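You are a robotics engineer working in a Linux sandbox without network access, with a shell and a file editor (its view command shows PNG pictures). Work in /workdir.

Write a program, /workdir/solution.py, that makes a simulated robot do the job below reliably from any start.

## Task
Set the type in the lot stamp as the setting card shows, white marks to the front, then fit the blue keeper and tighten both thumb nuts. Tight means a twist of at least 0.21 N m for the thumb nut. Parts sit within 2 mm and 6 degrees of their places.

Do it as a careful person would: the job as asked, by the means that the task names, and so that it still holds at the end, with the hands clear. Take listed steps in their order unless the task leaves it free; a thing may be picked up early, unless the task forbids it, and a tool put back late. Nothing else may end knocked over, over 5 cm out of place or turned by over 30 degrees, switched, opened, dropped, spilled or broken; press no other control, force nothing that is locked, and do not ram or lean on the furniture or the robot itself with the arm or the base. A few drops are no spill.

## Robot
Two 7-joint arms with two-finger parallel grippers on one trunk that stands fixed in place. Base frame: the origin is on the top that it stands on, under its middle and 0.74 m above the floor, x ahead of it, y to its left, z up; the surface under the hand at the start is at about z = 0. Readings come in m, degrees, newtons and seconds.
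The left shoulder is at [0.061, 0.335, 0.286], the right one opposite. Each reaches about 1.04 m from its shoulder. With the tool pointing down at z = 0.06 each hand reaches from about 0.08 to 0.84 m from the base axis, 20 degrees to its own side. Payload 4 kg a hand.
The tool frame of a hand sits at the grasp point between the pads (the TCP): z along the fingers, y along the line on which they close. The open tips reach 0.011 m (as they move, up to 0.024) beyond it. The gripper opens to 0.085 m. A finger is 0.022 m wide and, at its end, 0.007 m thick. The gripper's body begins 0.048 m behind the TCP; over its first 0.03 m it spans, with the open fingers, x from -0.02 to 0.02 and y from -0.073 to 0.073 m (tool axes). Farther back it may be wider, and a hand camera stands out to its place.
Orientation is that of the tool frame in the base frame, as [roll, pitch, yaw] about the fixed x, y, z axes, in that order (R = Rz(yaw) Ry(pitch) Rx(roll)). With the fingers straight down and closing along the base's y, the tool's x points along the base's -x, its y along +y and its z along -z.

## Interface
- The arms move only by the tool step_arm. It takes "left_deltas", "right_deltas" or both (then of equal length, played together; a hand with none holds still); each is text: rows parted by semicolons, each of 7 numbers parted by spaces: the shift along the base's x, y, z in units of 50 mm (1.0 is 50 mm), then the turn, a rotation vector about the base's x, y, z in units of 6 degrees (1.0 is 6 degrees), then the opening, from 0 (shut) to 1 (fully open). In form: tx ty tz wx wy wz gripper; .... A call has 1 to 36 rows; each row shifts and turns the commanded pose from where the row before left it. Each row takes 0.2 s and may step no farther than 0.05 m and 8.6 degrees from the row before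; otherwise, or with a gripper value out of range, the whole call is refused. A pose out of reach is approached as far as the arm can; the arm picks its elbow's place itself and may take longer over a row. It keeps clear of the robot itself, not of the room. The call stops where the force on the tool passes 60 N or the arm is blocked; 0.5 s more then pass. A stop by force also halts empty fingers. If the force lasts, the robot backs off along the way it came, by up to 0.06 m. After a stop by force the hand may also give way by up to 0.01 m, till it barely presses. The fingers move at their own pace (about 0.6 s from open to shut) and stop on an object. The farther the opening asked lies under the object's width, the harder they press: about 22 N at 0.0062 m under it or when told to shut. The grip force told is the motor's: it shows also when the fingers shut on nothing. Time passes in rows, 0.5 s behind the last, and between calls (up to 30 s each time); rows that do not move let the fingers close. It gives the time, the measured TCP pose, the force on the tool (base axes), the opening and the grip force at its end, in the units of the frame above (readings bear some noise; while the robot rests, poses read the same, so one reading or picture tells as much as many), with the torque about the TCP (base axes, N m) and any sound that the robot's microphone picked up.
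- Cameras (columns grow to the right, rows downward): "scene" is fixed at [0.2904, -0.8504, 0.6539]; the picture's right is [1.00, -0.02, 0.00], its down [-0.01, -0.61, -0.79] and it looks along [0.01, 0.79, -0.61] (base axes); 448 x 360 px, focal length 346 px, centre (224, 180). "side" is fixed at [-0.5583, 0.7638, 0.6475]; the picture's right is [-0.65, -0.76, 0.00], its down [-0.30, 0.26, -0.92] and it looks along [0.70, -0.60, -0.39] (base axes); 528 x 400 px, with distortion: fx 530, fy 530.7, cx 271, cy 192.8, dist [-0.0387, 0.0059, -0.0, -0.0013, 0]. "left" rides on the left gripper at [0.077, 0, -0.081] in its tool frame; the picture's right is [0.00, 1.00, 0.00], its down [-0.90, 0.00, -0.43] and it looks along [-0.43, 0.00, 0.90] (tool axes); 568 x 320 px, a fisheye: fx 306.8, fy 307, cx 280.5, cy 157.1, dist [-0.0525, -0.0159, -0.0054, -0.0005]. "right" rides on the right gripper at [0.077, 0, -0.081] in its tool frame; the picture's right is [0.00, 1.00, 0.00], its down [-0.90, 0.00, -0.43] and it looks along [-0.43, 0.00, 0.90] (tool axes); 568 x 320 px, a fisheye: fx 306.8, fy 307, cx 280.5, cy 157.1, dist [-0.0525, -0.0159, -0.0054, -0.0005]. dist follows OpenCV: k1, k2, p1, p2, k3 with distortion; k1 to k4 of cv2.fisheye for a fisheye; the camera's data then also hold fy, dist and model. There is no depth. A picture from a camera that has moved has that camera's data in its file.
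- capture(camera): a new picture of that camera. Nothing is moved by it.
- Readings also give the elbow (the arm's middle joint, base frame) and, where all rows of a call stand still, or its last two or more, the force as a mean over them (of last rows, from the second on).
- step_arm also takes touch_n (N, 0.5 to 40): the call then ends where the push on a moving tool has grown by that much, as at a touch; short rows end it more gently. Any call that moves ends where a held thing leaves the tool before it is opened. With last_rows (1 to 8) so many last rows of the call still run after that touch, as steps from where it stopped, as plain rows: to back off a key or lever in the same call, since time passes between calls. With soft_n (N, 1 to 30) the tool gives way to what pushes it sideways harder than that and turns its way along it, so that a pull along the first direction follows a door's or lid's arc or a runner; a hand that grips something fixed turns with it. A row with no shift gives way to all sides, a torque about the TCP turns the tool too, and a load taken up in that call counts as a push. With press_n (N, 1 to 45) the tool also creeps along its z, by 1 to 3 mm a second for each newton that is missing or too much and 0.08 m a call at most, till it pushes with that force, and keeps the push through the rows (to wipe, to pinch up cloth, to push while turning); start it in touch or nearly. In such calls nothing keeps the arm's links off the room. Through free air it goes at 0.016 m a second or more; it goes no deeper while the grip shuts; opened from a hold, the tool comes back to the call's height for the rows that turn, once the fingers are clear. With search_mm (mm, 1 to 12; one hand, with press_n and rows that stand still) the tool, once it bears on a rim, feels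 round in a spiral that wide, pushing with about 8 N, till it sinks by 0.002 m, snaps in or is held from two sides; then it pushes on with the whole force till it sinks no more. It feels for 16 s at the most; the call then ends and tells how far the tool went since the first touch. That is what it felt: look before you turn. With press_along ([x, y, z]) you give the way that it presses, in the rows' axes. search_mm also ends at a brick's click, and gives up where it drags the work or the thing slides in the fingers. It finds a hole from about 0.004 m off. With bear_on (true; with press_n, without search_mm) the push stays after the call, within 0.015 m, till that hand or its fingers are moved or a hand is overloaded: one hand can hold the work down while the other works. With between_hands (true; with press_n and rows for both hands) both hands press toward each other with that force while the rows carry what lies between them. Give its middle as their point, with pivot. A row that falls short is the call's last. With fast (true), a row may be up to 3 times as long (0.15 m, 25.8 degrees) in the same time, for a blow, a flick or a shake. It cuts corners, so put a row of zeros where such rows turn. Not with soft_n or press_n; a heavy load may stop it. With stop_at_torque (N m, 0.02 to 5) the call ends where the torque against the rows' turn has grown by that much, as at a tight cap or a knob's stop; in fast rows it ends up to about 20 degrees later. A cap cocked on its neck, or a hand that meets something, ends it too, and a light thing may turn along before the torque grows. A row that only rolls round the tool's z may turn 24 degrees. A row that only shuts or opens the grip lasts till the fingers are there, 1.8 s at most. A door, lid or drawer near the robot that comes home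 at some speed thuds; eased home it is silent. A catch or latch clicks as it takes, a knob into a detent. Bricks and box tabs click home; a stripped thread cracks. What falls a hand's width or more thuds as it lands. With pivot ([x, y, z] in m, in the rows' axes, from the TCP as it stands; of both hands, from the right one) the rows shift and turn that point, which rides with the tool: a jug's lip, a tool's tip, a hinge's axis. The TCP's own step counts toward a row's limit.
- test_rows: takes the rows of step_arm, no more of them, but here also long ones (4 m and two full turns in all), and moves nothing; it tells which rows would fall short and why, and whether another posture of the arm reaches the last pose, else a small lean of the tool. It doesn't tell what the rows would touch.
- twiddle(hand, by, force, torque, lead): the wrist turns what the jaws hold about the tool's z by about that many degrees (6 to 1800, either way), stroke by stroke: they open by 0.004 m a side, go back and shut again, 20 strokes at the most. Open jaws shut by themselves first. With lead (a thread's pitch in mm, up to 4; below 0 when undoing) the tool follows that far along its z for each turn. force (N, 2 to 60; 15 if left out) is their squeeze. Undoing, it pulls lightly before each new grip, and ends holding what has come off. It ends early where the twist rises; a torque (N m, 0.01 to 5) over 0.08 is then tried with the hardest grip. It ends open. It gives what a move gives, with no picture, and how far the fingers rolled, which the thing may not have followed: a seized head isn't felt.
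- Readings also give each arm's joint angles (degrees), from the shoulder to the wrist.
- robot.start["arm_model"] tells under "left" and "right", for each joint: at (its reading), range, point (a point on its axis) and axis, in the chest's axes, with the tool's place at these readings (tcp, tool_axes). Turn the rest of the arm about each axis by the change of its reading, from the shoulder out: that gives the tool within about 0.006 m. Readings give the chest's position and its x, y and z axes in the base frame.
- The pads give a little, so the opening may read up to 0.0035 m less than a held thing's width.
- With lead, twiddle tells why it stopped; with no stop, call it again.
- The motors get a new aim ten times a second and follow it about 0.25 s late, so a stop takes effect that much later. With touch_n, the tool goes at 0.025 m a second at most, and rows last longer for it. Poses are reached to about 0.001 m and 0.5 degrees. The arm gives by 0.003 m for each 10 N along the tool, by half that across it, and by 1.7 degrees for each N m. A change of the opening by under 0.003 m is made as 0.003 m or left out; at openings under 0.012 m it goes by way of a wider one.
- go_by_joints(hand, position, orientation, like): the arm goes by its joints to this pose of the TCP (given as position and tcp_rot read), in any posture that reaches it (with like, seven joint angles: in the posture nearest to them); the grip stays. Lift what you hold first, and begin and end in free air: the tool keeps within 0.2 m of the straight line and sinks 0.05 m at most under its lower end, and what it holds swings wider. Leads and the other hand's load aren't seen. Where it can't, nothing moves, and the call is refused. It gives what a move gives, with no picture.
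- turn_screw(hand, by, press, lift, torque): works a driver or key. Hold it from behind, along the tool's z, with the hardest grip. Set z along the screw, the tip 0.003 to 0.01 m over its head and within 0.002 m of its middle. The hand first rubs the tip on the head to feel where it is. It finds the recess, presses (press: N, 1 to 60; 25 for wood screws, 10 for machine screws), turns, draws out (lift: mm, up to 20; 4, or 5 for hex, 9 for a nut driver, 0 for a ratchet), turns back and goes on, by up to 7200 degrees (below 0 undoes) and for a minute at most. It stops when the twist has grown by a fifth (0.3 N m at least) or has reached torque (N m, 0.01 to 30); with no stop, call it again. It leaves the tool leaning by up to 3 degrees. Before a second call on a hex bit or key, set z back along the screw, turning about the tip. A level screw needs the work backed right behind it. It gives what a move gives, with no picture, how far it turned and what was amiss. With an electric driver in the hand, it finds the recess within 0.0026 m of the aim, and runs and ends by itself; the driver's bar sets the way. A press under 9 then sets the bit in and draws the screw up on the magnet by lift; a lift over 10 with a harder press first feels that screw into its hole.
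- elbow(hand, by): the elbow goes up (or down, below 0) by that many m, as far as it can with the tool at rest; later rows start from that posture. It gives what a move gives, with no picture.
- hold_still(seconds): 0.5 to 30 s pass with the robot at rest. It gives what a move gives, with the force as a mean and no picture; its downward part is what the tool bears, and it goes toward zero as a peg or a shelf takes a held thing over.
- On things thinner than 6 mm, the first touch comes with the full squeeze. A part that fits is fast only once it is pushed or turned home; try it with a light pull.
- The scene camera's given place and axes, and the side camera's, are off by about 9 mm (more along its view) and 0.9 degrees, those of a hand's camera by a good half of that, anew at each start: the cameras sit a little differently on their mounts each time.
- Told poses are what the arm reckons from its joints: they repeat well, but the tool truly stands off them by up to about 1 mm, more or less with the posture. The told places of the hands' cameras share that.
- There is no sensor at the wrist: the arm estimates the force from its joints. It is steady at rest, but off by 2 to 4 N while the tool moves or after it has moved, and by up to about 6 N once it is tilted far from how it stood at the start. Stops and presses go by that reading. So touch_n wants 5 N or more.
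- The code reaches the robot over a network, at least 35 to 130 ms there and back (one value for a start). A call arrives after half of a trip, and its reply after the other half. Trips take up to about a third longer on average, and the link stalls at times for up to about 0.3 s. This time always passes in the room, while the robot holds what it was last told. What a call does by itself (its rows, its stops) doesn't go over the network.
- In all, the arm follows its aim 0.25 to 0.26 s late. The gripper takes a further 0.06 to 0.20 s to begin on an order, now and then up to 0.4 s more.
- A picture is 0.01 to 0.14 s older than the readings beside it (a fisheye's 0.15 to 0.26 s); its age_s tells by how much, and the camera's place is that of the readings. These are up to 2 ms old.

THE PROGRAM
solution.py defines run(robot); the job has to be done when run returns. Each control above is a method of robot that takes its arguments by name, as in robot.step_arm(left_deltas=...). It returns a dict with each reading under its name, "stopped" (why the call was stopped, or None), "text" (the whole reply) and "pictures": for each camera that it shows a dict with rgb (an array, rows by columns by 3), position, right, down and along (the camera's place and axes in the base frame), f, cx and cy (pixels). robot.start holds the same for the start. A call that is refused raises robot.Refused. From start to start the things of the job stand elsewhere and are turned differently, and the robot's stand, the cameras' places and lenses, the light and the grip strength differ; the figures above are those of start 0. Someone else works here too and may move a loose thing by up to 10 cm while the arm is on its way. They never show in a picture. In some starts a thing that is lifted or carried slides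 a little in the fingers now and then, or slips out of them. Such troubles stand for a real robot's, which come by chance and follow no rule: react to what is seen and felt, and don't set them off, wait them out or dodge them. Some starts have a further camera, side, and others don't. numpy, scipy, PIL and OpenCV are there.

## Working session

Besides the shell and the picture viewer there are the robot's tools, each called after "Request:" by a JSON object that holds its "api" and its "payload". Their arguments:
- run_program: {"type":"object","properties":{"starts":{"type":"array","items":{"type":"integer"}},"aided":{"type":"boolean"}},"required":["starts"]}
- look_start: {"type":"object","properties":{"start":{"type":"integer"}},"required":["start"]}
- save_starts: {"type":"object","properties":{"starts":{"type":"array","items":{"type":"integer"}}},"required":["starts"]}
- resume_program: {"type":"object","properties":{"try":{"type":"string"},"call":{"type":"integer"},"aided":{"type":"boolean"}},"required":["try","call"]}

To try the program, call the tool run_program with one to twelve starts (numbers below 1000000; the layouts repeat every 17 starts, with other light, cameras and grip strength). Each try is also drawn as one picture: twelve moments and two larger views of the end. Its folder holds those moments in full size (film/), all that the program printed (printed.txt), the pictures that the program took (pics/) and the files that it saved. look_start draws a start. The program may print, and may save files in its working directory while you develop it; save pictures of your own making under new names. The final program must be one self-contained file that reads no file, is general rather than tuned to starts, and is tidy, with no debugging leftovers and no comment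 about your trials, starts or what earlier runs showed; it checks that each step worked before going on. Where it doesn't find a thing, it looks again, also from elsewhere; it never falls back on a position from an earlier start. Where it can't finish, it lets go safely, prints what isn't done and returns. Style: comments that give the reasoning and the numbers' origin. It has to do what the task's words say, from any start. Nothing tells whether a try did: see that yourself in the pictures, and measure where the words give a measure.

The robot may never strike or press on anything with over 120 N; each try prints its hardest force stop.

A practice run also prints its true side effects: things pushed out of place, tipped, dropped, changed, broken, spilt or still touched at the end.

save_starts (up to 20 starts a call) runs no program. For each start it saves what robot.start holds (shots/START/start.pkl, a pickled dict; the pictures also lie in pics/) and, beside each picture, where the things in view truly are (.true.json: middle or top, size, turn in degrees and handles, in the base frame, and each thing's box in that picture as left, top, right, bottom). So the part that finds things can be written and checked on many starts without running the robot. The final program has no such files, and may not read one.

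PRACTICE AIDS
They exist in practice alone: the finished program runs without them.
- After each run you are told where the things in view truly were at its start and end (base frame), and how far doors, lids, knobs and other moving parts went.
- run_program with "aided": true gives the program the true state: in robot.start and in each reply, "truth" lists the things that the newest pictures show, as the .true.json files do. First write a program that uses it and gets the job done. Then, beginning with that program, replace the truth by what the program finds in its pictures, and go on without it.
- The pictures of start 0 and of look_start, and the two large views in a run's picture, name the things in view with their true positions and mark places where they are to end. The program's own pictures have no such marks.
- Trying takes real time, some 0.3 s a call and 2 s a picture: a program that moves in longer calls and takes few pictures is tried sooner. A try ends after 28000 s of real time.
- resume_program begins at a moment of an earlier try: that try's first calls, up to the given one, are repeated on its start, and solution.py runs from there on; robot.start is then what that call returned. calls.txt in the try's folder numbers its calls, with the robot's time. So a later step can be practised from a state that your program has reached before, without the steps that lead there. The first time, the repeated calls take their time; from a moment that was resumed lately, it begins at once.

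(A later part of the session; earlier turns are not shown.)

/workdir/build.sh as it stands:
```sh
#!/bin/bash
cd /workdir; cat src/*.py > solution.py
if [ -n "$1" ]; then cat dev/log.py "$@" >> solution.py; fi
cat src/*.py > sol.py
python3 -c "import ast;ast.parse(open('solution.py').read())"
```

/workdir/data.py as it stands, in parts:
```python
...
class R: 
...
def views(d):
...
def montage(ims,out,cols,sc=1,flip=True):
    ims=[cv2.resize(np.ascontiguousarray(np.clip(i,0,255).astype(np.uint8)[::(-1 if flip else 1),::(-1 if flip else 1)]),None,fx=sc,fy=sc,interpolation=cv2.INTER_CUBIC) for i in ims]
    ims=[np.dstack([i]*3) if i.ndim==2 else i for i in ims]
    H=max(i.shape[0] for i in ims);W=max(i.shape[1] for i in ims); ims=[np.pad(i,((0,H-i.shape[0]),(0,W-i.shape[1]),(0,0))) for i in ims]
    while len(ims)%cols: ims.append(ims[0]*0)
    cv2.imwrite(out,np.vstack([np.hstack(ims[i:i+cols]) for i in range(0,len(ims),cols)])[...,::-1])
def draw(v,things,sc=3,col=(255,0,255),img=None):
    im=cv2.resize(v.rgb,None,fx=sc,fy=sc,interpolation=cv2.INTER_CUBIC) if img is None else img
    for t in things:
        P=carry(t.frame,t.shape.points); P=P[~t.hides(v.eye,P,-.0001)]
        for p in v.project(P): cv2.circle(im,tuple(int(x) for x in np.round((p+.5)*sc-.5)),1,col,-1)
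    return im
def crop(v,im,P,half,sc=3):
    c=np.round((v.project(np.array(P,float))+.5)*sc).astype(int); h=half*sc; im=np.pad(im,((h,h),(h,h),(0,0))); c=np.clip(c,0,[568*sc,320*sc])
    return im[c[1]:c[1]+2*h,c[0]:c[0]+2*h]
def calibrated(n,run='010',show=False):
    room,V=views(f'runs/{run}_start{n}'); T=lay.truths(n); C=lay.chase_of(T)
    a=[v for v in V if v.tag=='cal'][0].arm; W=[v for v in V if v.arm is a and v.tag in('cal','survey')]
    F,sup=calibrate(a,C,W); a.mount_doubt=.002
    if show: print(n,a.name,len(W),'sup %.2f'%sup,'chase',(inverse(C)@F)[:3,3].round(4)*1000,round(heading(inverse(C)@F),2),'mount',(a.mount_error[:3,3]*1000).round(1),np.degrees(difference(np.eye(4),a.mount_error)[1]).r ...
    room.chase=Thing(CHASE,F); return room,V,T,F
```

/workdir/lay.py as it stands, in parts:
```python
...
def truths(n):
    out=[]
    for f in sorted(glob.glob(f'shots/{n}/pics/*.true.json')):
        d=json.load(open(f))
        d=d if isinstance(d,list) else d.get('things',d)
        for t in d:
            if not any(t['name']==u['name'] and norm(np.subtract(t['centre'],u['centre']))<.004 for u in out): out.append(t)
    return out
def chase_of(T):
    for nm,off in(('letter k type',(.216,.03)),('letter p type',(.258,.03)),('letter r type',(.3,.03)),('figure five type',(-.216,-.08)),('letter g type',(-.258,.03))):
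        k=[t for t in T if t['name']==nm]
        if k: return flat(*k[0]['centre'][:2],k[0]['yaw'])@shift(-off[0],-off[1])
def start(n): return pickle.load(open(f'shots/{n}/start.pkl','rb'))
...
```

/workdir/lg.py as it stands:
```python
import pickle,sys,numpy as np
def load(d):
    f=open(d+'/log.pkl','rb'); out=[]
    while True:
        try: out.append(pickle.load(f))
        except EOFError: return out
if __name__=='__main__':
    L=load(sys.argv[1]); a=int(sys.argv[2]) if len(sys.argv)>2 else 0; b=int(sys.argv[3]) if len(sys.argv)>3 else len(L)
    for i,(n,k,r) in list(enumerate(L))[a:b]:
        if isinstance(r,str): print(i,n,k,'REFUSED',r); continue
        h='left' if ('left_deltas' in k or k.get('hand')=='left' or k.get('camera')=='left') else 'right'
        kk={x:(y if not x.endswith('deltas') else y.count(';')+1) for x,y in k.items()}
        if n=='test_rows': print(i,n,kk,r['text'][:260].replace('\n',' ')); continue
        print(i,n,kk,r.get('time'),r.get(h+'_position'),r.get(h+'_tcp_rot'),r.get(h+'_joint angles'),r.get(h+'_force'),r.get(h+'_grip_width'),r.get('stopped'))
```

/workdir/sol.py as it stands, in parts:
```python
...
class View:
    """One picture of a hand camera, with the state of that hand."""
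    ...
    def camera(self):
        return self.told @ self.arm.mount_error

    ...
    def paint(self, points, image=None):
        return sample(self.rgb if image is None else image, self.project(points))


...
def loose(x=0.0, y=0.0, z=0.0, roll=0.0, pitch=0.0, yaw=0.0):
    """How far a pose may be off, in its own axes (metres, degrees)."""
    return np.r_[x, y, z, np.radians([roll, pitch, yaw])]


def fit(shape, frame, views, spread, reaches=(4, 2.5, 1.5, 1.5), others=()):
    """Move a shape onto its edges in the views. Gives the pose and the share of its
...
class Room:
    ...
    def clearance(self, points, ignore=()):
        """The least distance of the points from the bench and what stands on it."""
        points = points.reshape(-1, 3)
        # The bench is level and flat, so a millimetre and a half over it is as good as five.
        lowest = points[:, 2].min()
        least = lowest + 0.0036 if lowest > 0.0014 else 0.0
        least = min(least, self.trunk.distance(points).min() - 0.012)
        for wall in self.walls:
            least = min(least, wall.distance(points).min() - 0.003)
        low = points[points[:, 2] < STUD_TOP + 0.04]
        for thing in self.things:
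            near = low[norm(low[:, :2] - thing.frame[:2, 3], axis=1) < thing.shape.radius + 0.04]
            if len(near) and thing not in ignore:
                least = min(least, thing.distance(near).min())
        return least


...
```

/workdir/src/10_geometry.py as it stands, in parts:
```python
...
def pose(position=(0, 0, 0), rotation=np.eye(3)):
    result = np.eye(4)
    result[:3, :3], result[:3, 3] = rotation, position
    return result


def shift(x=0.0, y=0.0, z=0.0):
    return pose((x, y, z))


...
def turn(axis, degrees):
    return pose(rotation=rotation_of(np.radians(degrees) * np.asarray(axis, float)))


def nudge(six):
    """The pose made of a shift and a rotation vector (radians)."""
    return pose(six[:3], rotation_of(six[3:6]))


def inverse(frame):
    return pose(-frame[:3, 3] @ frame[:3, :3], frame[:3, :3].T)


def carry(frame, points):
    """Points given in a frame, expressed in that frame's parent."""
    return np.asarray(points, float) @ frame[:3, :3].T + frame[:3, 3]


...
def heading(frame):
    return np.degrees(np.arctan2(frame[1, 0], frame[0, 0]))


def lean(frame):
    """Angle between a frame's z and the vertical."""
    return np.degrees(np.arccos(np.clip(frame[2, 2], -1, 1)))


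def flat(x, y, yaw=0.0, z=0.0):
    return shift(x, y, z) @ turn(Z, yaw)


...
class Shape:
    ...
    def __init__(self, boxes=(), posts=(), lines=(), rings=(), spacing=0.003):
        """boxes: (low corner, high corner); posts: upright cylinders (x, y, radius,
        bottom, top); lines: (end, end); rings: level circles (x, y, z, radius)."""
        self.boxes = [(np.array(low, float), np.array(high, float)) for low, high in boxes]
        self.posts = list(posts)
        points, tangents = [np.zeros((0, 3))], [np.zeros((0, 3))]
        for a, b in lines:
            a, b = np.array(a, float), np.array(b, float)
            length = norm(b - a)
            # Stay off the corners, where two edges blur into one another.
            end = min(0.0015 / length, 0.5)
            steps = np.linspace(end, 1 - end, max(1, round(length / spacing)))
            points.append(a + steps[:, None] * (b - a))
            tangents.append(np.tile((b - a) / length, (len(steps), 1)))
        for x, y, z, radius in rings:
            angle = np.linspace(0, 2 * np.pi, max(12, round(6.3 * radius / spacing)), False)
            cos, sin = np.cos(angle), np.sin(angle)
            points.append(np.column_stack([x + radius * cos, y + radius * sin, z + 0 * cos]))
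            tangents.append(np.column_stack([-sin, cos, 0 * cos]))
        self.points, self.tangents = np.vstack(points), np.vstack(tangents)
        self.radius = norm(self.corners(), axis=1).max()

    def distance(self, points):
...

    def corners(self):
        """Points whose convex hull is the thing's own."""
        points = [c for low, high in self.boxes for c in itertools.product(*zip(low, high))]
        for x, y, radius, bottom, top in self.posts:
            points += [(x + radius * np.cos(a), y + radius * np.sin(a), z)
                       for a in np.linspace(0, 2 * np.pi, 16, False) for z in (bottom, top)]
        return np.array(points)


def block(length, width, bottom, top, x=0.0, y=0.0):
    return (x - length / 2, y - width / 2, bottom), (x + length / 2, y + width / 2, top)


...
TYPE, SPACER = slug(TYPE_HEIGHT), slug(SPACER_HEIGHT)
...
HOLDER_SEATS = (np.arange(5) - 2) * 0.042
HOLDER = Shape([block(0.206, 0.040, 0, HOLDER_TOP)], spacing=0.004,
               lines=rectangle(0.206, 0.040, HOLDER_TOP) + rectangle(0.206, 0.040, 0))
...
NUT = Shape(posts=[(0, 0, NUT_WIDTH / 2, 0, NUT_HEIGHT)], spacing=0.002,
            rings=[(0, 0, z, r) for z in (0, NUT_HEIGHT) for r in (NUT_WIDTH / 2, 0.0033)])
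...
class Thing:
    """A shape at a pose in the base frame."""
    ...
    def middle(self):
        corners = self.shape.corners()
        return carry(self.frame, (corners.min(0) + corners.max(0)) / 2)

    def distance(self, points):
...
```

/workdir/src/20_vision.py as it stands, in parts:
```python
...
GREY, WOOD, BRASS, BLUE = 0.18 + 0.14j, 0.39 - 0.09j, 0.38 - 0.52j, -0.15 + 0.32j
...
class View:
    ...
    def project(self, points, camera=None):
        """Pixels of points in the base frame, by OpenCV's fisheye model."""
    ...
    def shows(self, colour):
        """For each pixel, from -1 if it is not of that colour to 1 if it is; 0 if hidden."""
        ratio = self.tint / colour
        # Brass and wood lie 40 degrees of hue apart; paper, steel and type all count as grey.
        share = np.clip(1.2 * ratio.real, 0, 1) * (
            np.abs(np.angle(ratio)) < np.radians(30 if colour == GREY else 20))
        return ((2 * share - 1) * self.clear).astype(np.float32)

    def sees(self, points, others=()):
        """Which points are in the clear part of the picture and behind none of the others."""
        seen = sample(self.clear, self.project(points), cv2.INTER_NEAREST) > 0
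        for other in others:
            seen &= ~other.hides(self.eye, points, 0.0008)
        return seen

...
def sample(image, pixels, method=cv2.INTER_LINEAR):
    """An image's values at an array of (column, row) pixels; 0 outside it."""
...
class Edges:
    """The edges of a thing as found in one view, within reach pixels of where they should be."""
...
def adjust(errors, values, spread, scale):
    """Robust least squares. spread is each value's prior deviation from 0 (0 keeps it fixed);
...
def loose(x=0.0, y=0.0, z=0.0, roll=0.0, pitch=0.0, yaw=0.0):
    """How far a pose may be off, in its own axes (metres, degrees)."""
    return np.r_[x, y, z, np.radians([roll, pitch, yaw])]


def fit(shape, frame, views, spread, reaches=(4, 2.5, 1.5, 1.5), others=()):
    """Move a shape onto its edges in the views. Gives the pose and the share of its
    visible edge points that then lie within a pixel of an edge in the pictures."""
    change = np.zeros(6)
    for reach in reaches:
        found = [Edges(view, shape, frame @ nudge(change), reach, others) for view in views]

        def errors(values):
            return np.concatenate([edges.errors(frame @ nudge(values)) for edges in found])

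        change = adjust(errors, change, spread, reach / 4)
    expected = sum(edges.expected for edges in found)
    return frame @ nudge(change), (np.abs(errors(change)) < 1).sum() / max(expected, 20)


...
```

View /tmp/a.png

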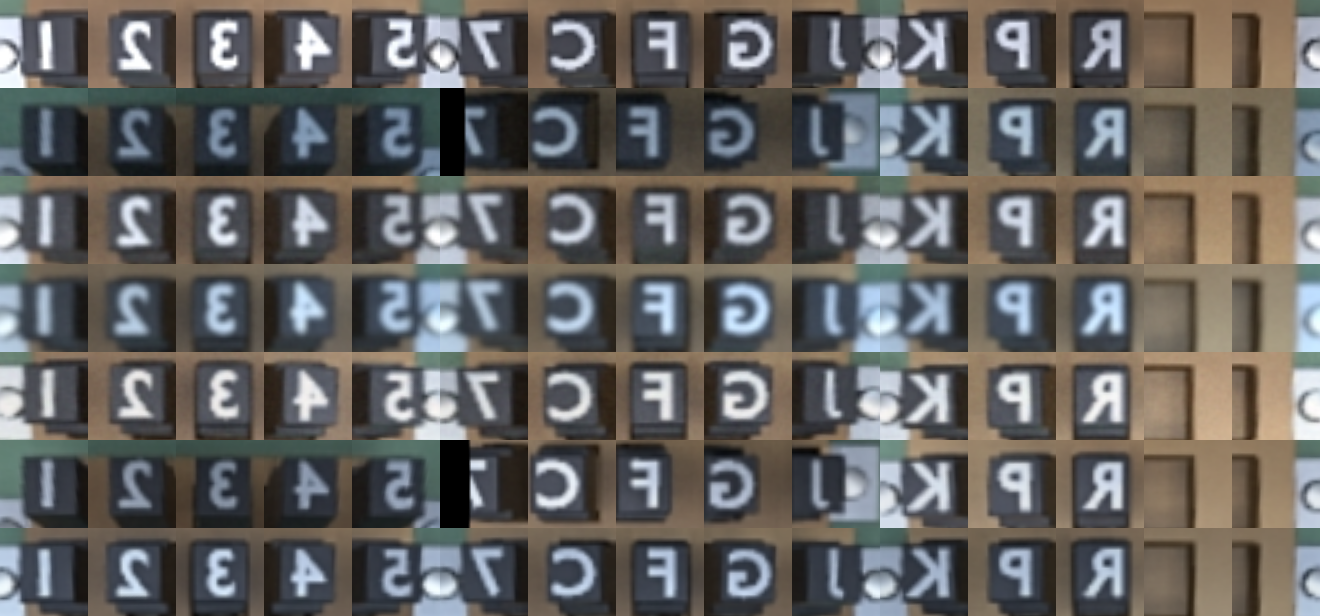

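```bash
cd /workdir && cat > /tmp/t.py <<'EOF'
import sys,time,pickle; sys.path.insert(0,'/workdir')
from data import *
r=R(); r.start=lay.start(0); room=Room(r); a=room.arms[0]; C=lay.chase_of(lay.truths(0))
he=np.load('he_left0.npy'); print(he)
ims=[];full=[]
for k in range(8):
    d=pickle.load(open(f'runs/004_start0/t{k}.pkl','rb')); v=View(d[0],a,.085); a.mount_error=nudge(he) if he.ndim==1 else he
    print(k,carry(inverse(C),v.eye).round(3),(v.camera[:3,2]@C[:3,:3]).round(2))
    if k>1: continue
    for y in(-.08,.03):
      F=C@shift(-.3,y); F,s=fit(HOLDER,F,[v],loose(.01,.01,.01,1,1,3),(10,6,3,1.5)); print(s,(inverse(C)@F)[:3,3].round(4))
      for x in HOLDER_SEATS:
        g=np.stack(np.meshgrid(np.arange(-.012,.012,.0002),[-.01],np.arange(.05,.008,-.0002)),-1)[0].transpose(1,0,2)
        ims.append(v.paint(carry(F@shift(x),g)))
montage(ims,'/tmp/a.png',10,1,False)
EOF
python3 /tmp/t.py
```

```text
[ 0.00171876  0.00570746  0.01427625 -0.00511415  0.00446162  0.00518339]
0 [-0.369 -0.16   0.178] [-0.01  0.54 -0.84]
0.8786127167630058 [-0.3001 -0.0792 -0.0028]
0.8850574712643678 [-0.299   0.0256  0.0021]
1 [-0.319 -0.081  0.161] [-0.43 -0.01 -0.9 ]
0.9827586206896551 [-0.3013 -0.0801 -0.0049]
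0.9529411764705882 [-0.3017  0.0327 -0.0054]
2 [-0.318 -0.081  0.127] [-0.44 -0.01 -0.9 ]
3 [-0.318 -0.082  0.128] [-0.44 -0.   -0.9 ]
4 [-0.318 -0.083  0.199] [-0.44 -0.   -0.9 ]
5 [-0.025 -0.002  0.201] [-0.44 -0.   -0.9 ]
6 [-0.025 -0.002  0.156] [-0.44 -0.01 -0.9 ]
7 [ 0.225 -0.048  0.142] [-0.91  0.   -0.41]
```

View /tmp/a.png

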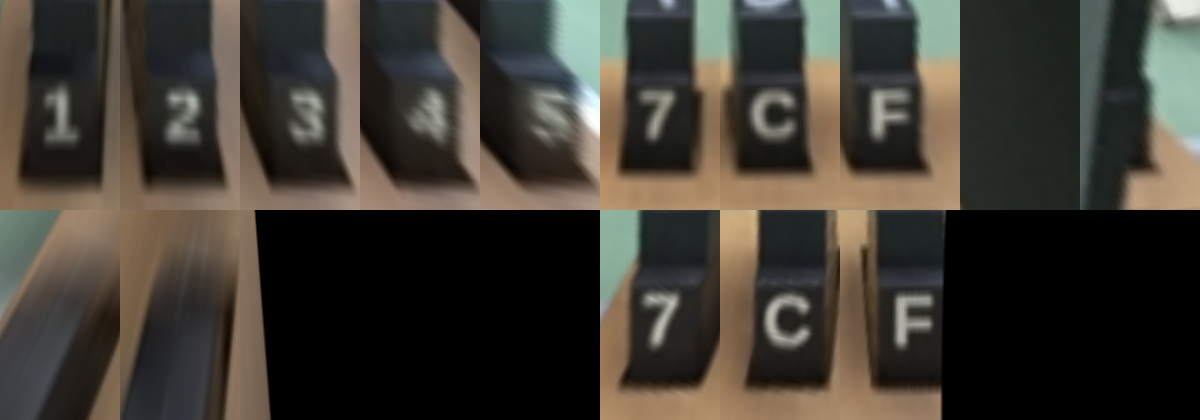

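```bash
cd /workdir && python3 - <<'EOF'
s=open('src/10_geometry.py').read()
a=s.index("    def corners(self):"); b=s.index("def block(")
s=s[:a]+'''    def solids(self):
        """For each solid, points whose convex hull it is."""
        circle = np.linspace(0, 2 * np.pi, 16, False)
        return ([np.array(list(itertools.product(*zip(low, high)))) for low, high in self.boxes]
                + [np.array([(x + radius * np.cos(a), y + radius * np.sin(a), z)
                             for a in circle for z in (bottom, top)])
                   for x, y, radius, bottom, top in self.posts])


'''+s[b:]
s=s.replace("        self.radius = norm(self.corners(), axis=1).max()\n","""        self.hulls = self.solids()
        self.corners = np.vstack(self.hulls)
        self.middle = (self.corners.min(0) + self.corners.max(0)) / 2
        self.radius = norm(self.corners - self.middle, axis=1).max()
""")
s=s.replace('''        corners = self.shape.corners()
        return carry(self.frame, (corners.min(0) + corners.max(0)) / 2)
''','''        return carry(self.frame, self.shape.middle)
''')
open('src/10_geometry.py','w').write(s)
for f in('20_vision','40_room','60_grasp'):
    s=open(f'src/{f}.py').read(); s=s.replace('.corners()','.corners').replace('low[:, :2] - thing.frame[:2, 3]','low[:, :2] - thing.middle[:2]'); open(f'src/{f}.py','w').write(s)
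s=open('src/20_vision.py').read()
s+='''

def match(shape, frames, moves, views, images):
    """Shift each of the frames, by one of the moves, to where the shape's silhouette covers
    the most of the views' images (1 for its colour, -1 for others). Gives (cover, frame)
    for each, cover being the net area in square metres, as a mean over the views."""
    covers = np.zeros((len(frames), len(moves)))
    for view, image in zip(views, images):
        for cover, frame in zip(covers, frames):
            middle = carry(frame, shape.middle)
            scale = view.focal[0] / norm(middle - view.eye)
            centre, places = view.project(middle), view.project(middle + moves)
            half = int(1.3 * scale * shape.radius) + 2
            margin = int(np.abs(places - centre).max()) + 2
            stencil = np.zeros((2 * half + 1,) * 2, np.float32)
            for hull in shape.hulls:
                pixels = (view.project(carry(frame, hull)) - centre + half) * 16
                cv2.fillConvexPoly(stencil, cv2.convexHull(pixels.astype(np.int32)), 1, shift=4)
            window = cv2.getRectSubPix(image, (2 * (half + margin) + 1,) * 2, tuple(centre))
            overlap = cv2.matchTemplate(window, stencil, cv2.TM_CCORR)
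            cover += sample(overlap, places - centre + margin) / scale ** 2 / len(views)
    return [(cover.max(), shift(*moves[cover.argmax()]) @ frame)
            for cover, frame in zip(covers, frames)]


def stances(shape, point, level):
    """The ways in which a small part may rest at a place: (frame, whether it needs a prop)."""
    if shape is NUT:
        attitudes = [(0, X, 0)] + [(tilt, X, yaw) for tilt in (20, 40, 90)
                                   for yaw in range(0, 360, 30)]
    else:
        attitudes = [(tilt, axis, yaw) for tilt in (0, 30, 45, 60, 75, 90, 110, 180)
                     for axis in ((X, Y) if tilt % 180 else (X,))
                     for yaw in range(0, 360 if tilt % 180 else 180, 15)]
    for tilt, axis, yaw in attitudes:
        frame = flat(*point[:2], yaw) @ turn(axis, tilt) @ shift(*-shape.middle)
        yield shift(z=level - carry(frame, shape.corners)[:, 2].min()) @ frame, tilt % 90 > 0


def recognise(shapes, point, level, views, colour, others):
    """The part near a point that best explains the views, and the support of its outline."""
    images = [view.shows(colour) for view in views]
    steps = np.arange(-0.018, 0.0181, 0.001)
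    moves = np.array([(x, y, 0) for x in steps for y in steps])
    trials = []
    for shape in shapes:
        frames, propped = zip(*stances(shape, point, level))
        found = sorted(zip(match(shape, frames, moves, views, images), propped),
                       key=lambda entry: -entry[0][0])
        for kind in (False, True):
            trials += [(shape, frame, kind) for (_, frame), p in found if p == kind][:6]
    results = []
    for shape, frame, propped in trials:
        centre = shift(*shape.middle)
        give = 10 if propped else 0
        frame, support = fit(shape, frame, views, loose(0.004, 0.004, 0.002, give, give, 10),
                             others=others, axes=inverse(pose(rotation=frame[:3, :3])),
                             about=centre)
        cover = match(shape, [frame], np.zeros((1, 3)), views, images)[0][0]
        # These parts show about 5 square centimetres. A propped pose has more freedom to
        # fit by chance, so it must do clearly better.
        results.append((cover / 5e-4 + support - 0.12 * propped, support, Thing(shape, frame)))
    _, support, thing = max(results, key=lambda result: result[0])
    return thing, support
'''
a=s.index("def fit("); b=s.index("def calibrate")
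s=s[:a]+'''def fit(shape, frame, views, spread, reaches=(4, 2.5, 1.5, 1.5), others=(), pivot=None):
    """Move a shape onto its edges in the views, about a pivot (a pose; its own frame if left
    out). Gives the new frame and its support: the share of the visible edge points that
    then lie within a pixel of an edge in the pictures."""
    pivot = frame if pivot is None else pivot
    local, change = inverse(pivot) @ frame, np.zeros(6)
    for reach in reaches:
        found = [Edges(view, shape, pivot @ nudge(change) @ local, reach, others)
                 for view in views]

        def errors(values):
            moved = pivot @ nudge(values) @ local
            return np.concatenate([edges.errors(moved) for edges in found])

        change = adjust(errors, change, spread, reach / 4)
    expected = sum(edges.expected for edges in found)
    return pivot @ nudge(change) @ local, (np.abs(errors(change)) < 1).sum() / max(expected, 20)


'''+s[b:]
s=s.replace('''        centre = shift(*shape.middle)
        give''','''        give''').replace('''others=others, axes=inverse(pose(rotation=frame[:3, :3])),
                             about=centre)''','''others=others, pivot=pose(carry(frame, shape.middle)))''')
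s=s.replace('"""How far a pose may be off, in its own axes (metres, degrees)."""','"""How far a pose may be off, along and about three axes (metres, degrees)."""')
open('src/20_vision.py','w').write(s)
EOF
./build.sh; cat > /tmp/t.py <<'EOF'
import sys,time; sys.path.insert(0,'/workdir')
from data import *
ims=[]
for n in (10,11,1,12,16,9,13):
    room,V,T,C=calibrated(n); W=[v for v in V if v.arm.mount_doubt<.003]
    for t in T:
        if 'spacer' in t['name'] or 'nut' in t['name']:
            p=np.array(t['centre']); U=sorted([v for v in W if v.sees(p+np.array([[0,0,0],[.02,0,0],[-.02,0,0],[0,.02,0],[0,-.02,0]]),[room.trunk,room.chase]).all() and v.paint(p+np.array([[.004,0,0],[-.004,0,0]]),v.shows(BRASS)).max()>0],key=lambda v:norm(v.eye-p))[:3]
            if not U: print(n,'unseen'); continue
            t0=time.time(); th,sup=recognise((SPACER,NUT),p+(.005,-.005,0),0,U,BRASS,[room.chase])
            print(n,t['name'][6:],t['tilt'],[round(norm(v.eye-p),2) for v in U],'->','nut' if th.shape is NUT else 'spacer','%.2f'%sup,((th.middle-p)*1000).round(1),round(lean(th.frame)),(round(heading(th.frame)-t['yaw'])+90)%180-90 if th.shape is SPACER else '',round(time.time()-t0,1))
            if n in(10,11) and 'spacer' in t['name']: ims+=[crop(v,draw(v,[th],4),p,35,4) for v in U]
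montage(ims,'/tmp/a.png',6,.9,False)
EOF
python3 /tmp/t.py
```

```text
10 spacer 0 [np.float64(0.43), np.float64(0.57), np.float64(0.74)] -> spacer 0.88 [-0.4 -0.6 -3.2] 0 -1 1.1
10 spacer 90 [np.float64(0.25), np.float64(0.44), np.float64(0.57)] -> spacer 0.84 [-0.9 -0.3 -2.9] 90 -1 1.2
10 nut 0 [np.float64(0.29), np.float64(0.46), np.float64(0.49)] -> nut 0.85 [ 0.9 -0.2 -1.6] 0  1.2
10 nut 0 [np.float64(0.45), np.float64(0.5), np.float64(0.66)] -> nut 0.91 [ 0.  -0.4 -1.5] 0  1.1
11 spacer 61 [np.float64(0.47), np.float64(0.55), np.float64(0.57)] -> spacer 0.76 [-0.1  3.1 -5.4] 90 80 1.0
11 spacer 0 [np.float64(0.41), np.float64(0.46), np.float64(0.49)] -> spacer 0.83 [0.4 0.6 0.2] 0 7 1.1
11 nut 0 [np.float64(0.45), np.float64(0.49), np.float64(0.57)] -> nut 0.90 [ 0.2  1.2 -0.8] 0  1.0
11 nut 0 [np.float64(0.44), np.float64(0.51), np.float64(0.53)] -> nut 0.92 [ 0.6  1.  -1.2] 0  1.0
1 spacer 0 [np.float64(0.3), np.float64(0.46), np.float64(0.58)] -> spacer 0.93 [ 0.2 -0.7 -2.4] 0 2 1.1
1 spacer 0 [np.float64(0.43), np.float64(0.51), np.float64(0.51)] -> spacer 0.86 [ 0.2  0.7 -0.8] 0 3 1.1
1 nut 0 [np.float64(0.47), np.float64(0.5)] -> nut 0.95 [-0.3  0.1 -0.3] 0  0.7
1 nut 0 [np.float64(0.43), np.float64(0.52), np.float64(0.55)] -> nut 0.94 [-0.1  0.1 -1.7] 0  1.1
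12 spacer 0 [np.float64(0.43), np.float64(0.44), np.float64(0.51)] -> spacer 0.77 [0.3 0.4 0. ] 0 -9 1.1
12 spacer 0 [np.float64(0.26), np.float64(0.45), np.float64(0.51)] -> spacer 0.84 [-0.1  0.5 -1.3] 0 1 1.1
12 nut 0 [np.float64(0.46), np.float64(0.52), np.float64(0.61)] -> nut 0.93 [ 0.2 -0.  -0.4] 0  1.0
12 nut 0 [np.float64(0.44), np.float64(0.5), np.float64(0.56)] -> nut 0.94 [-0.2 -0.2 -0.3] 0  1.0
16 spacer 0 [np.float64(0.43), np.float64(0.49), np.float64(0.49)] -> spacer 0.90 [-0.1 -0.5 -0.6] 0 2 1.1
16 spacer 0 [np.float64(0.3), np.float64(0.31), np.float64(0.45)] -> spacer 0.89 [-0.1 -0.2  0.1] 0 1 1.2
16 nut 0 [np.float64(0.27), np.float64(0.45), np.float64(0.47)] -> nut 0.88 [-0.2 -0.6 -0.4] 0  1.2
16 nut 0 [np.float64(0.56), np.float64(0.56), np.float64(0.73)] -> nut 0.89 [ 0.  -0.3 -0.8] 0  1.0
9 spacer 0 [np.float64(0.24), np.float64(0.27), np.float64(0.29)] -> spacer 0.96 [ 0.5  0.  -0.4] 0 1 1.3
9 spacer 0 [np.float64(0.28), np.float64(0.44), np.float64(0.48)] -> spacer 0.87 [ 0.6 -0.  -0.3] 0 0 1.2
9 nut 0 [np.float64(0.45), np.float64(0.49), np.float64(0.5)] -> nut 0.91 [ 0.7 -0.4 -0.8] 0  1.1
9 nut 0 [np.float64(0.44), np.float64(0.51), np.float64(0.53)] -> nut 0.90 [ 0.7 -0.3 -1. ] 0  1.0
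13 spacer 0 [np.float64(0.45), np.float64(0.5), np.float64(0.54)] -> spacer 0.98 [ 0.6  0.  -1. ] 0 -1 1.0
13 spacer 0 [np.float64(0.45), np.float64(0.46), np.float64(0.47)] -> spacer 0.92 [ 1.1 -0.5 -0.8] 0 1 1.0
13 nut 0 [np.float64(0.45), np.float64(0.48), np.float64(0.53)] -> nut 0.97 [ 0.4  0.3 -0.6] 0  1.1
13 nut 0 [np.float64(0.44), np.float64(0.49), np.float64(0.58)] -> nut 0.91 [ 0.7 -0.6 -1.6] 0  1.1
```

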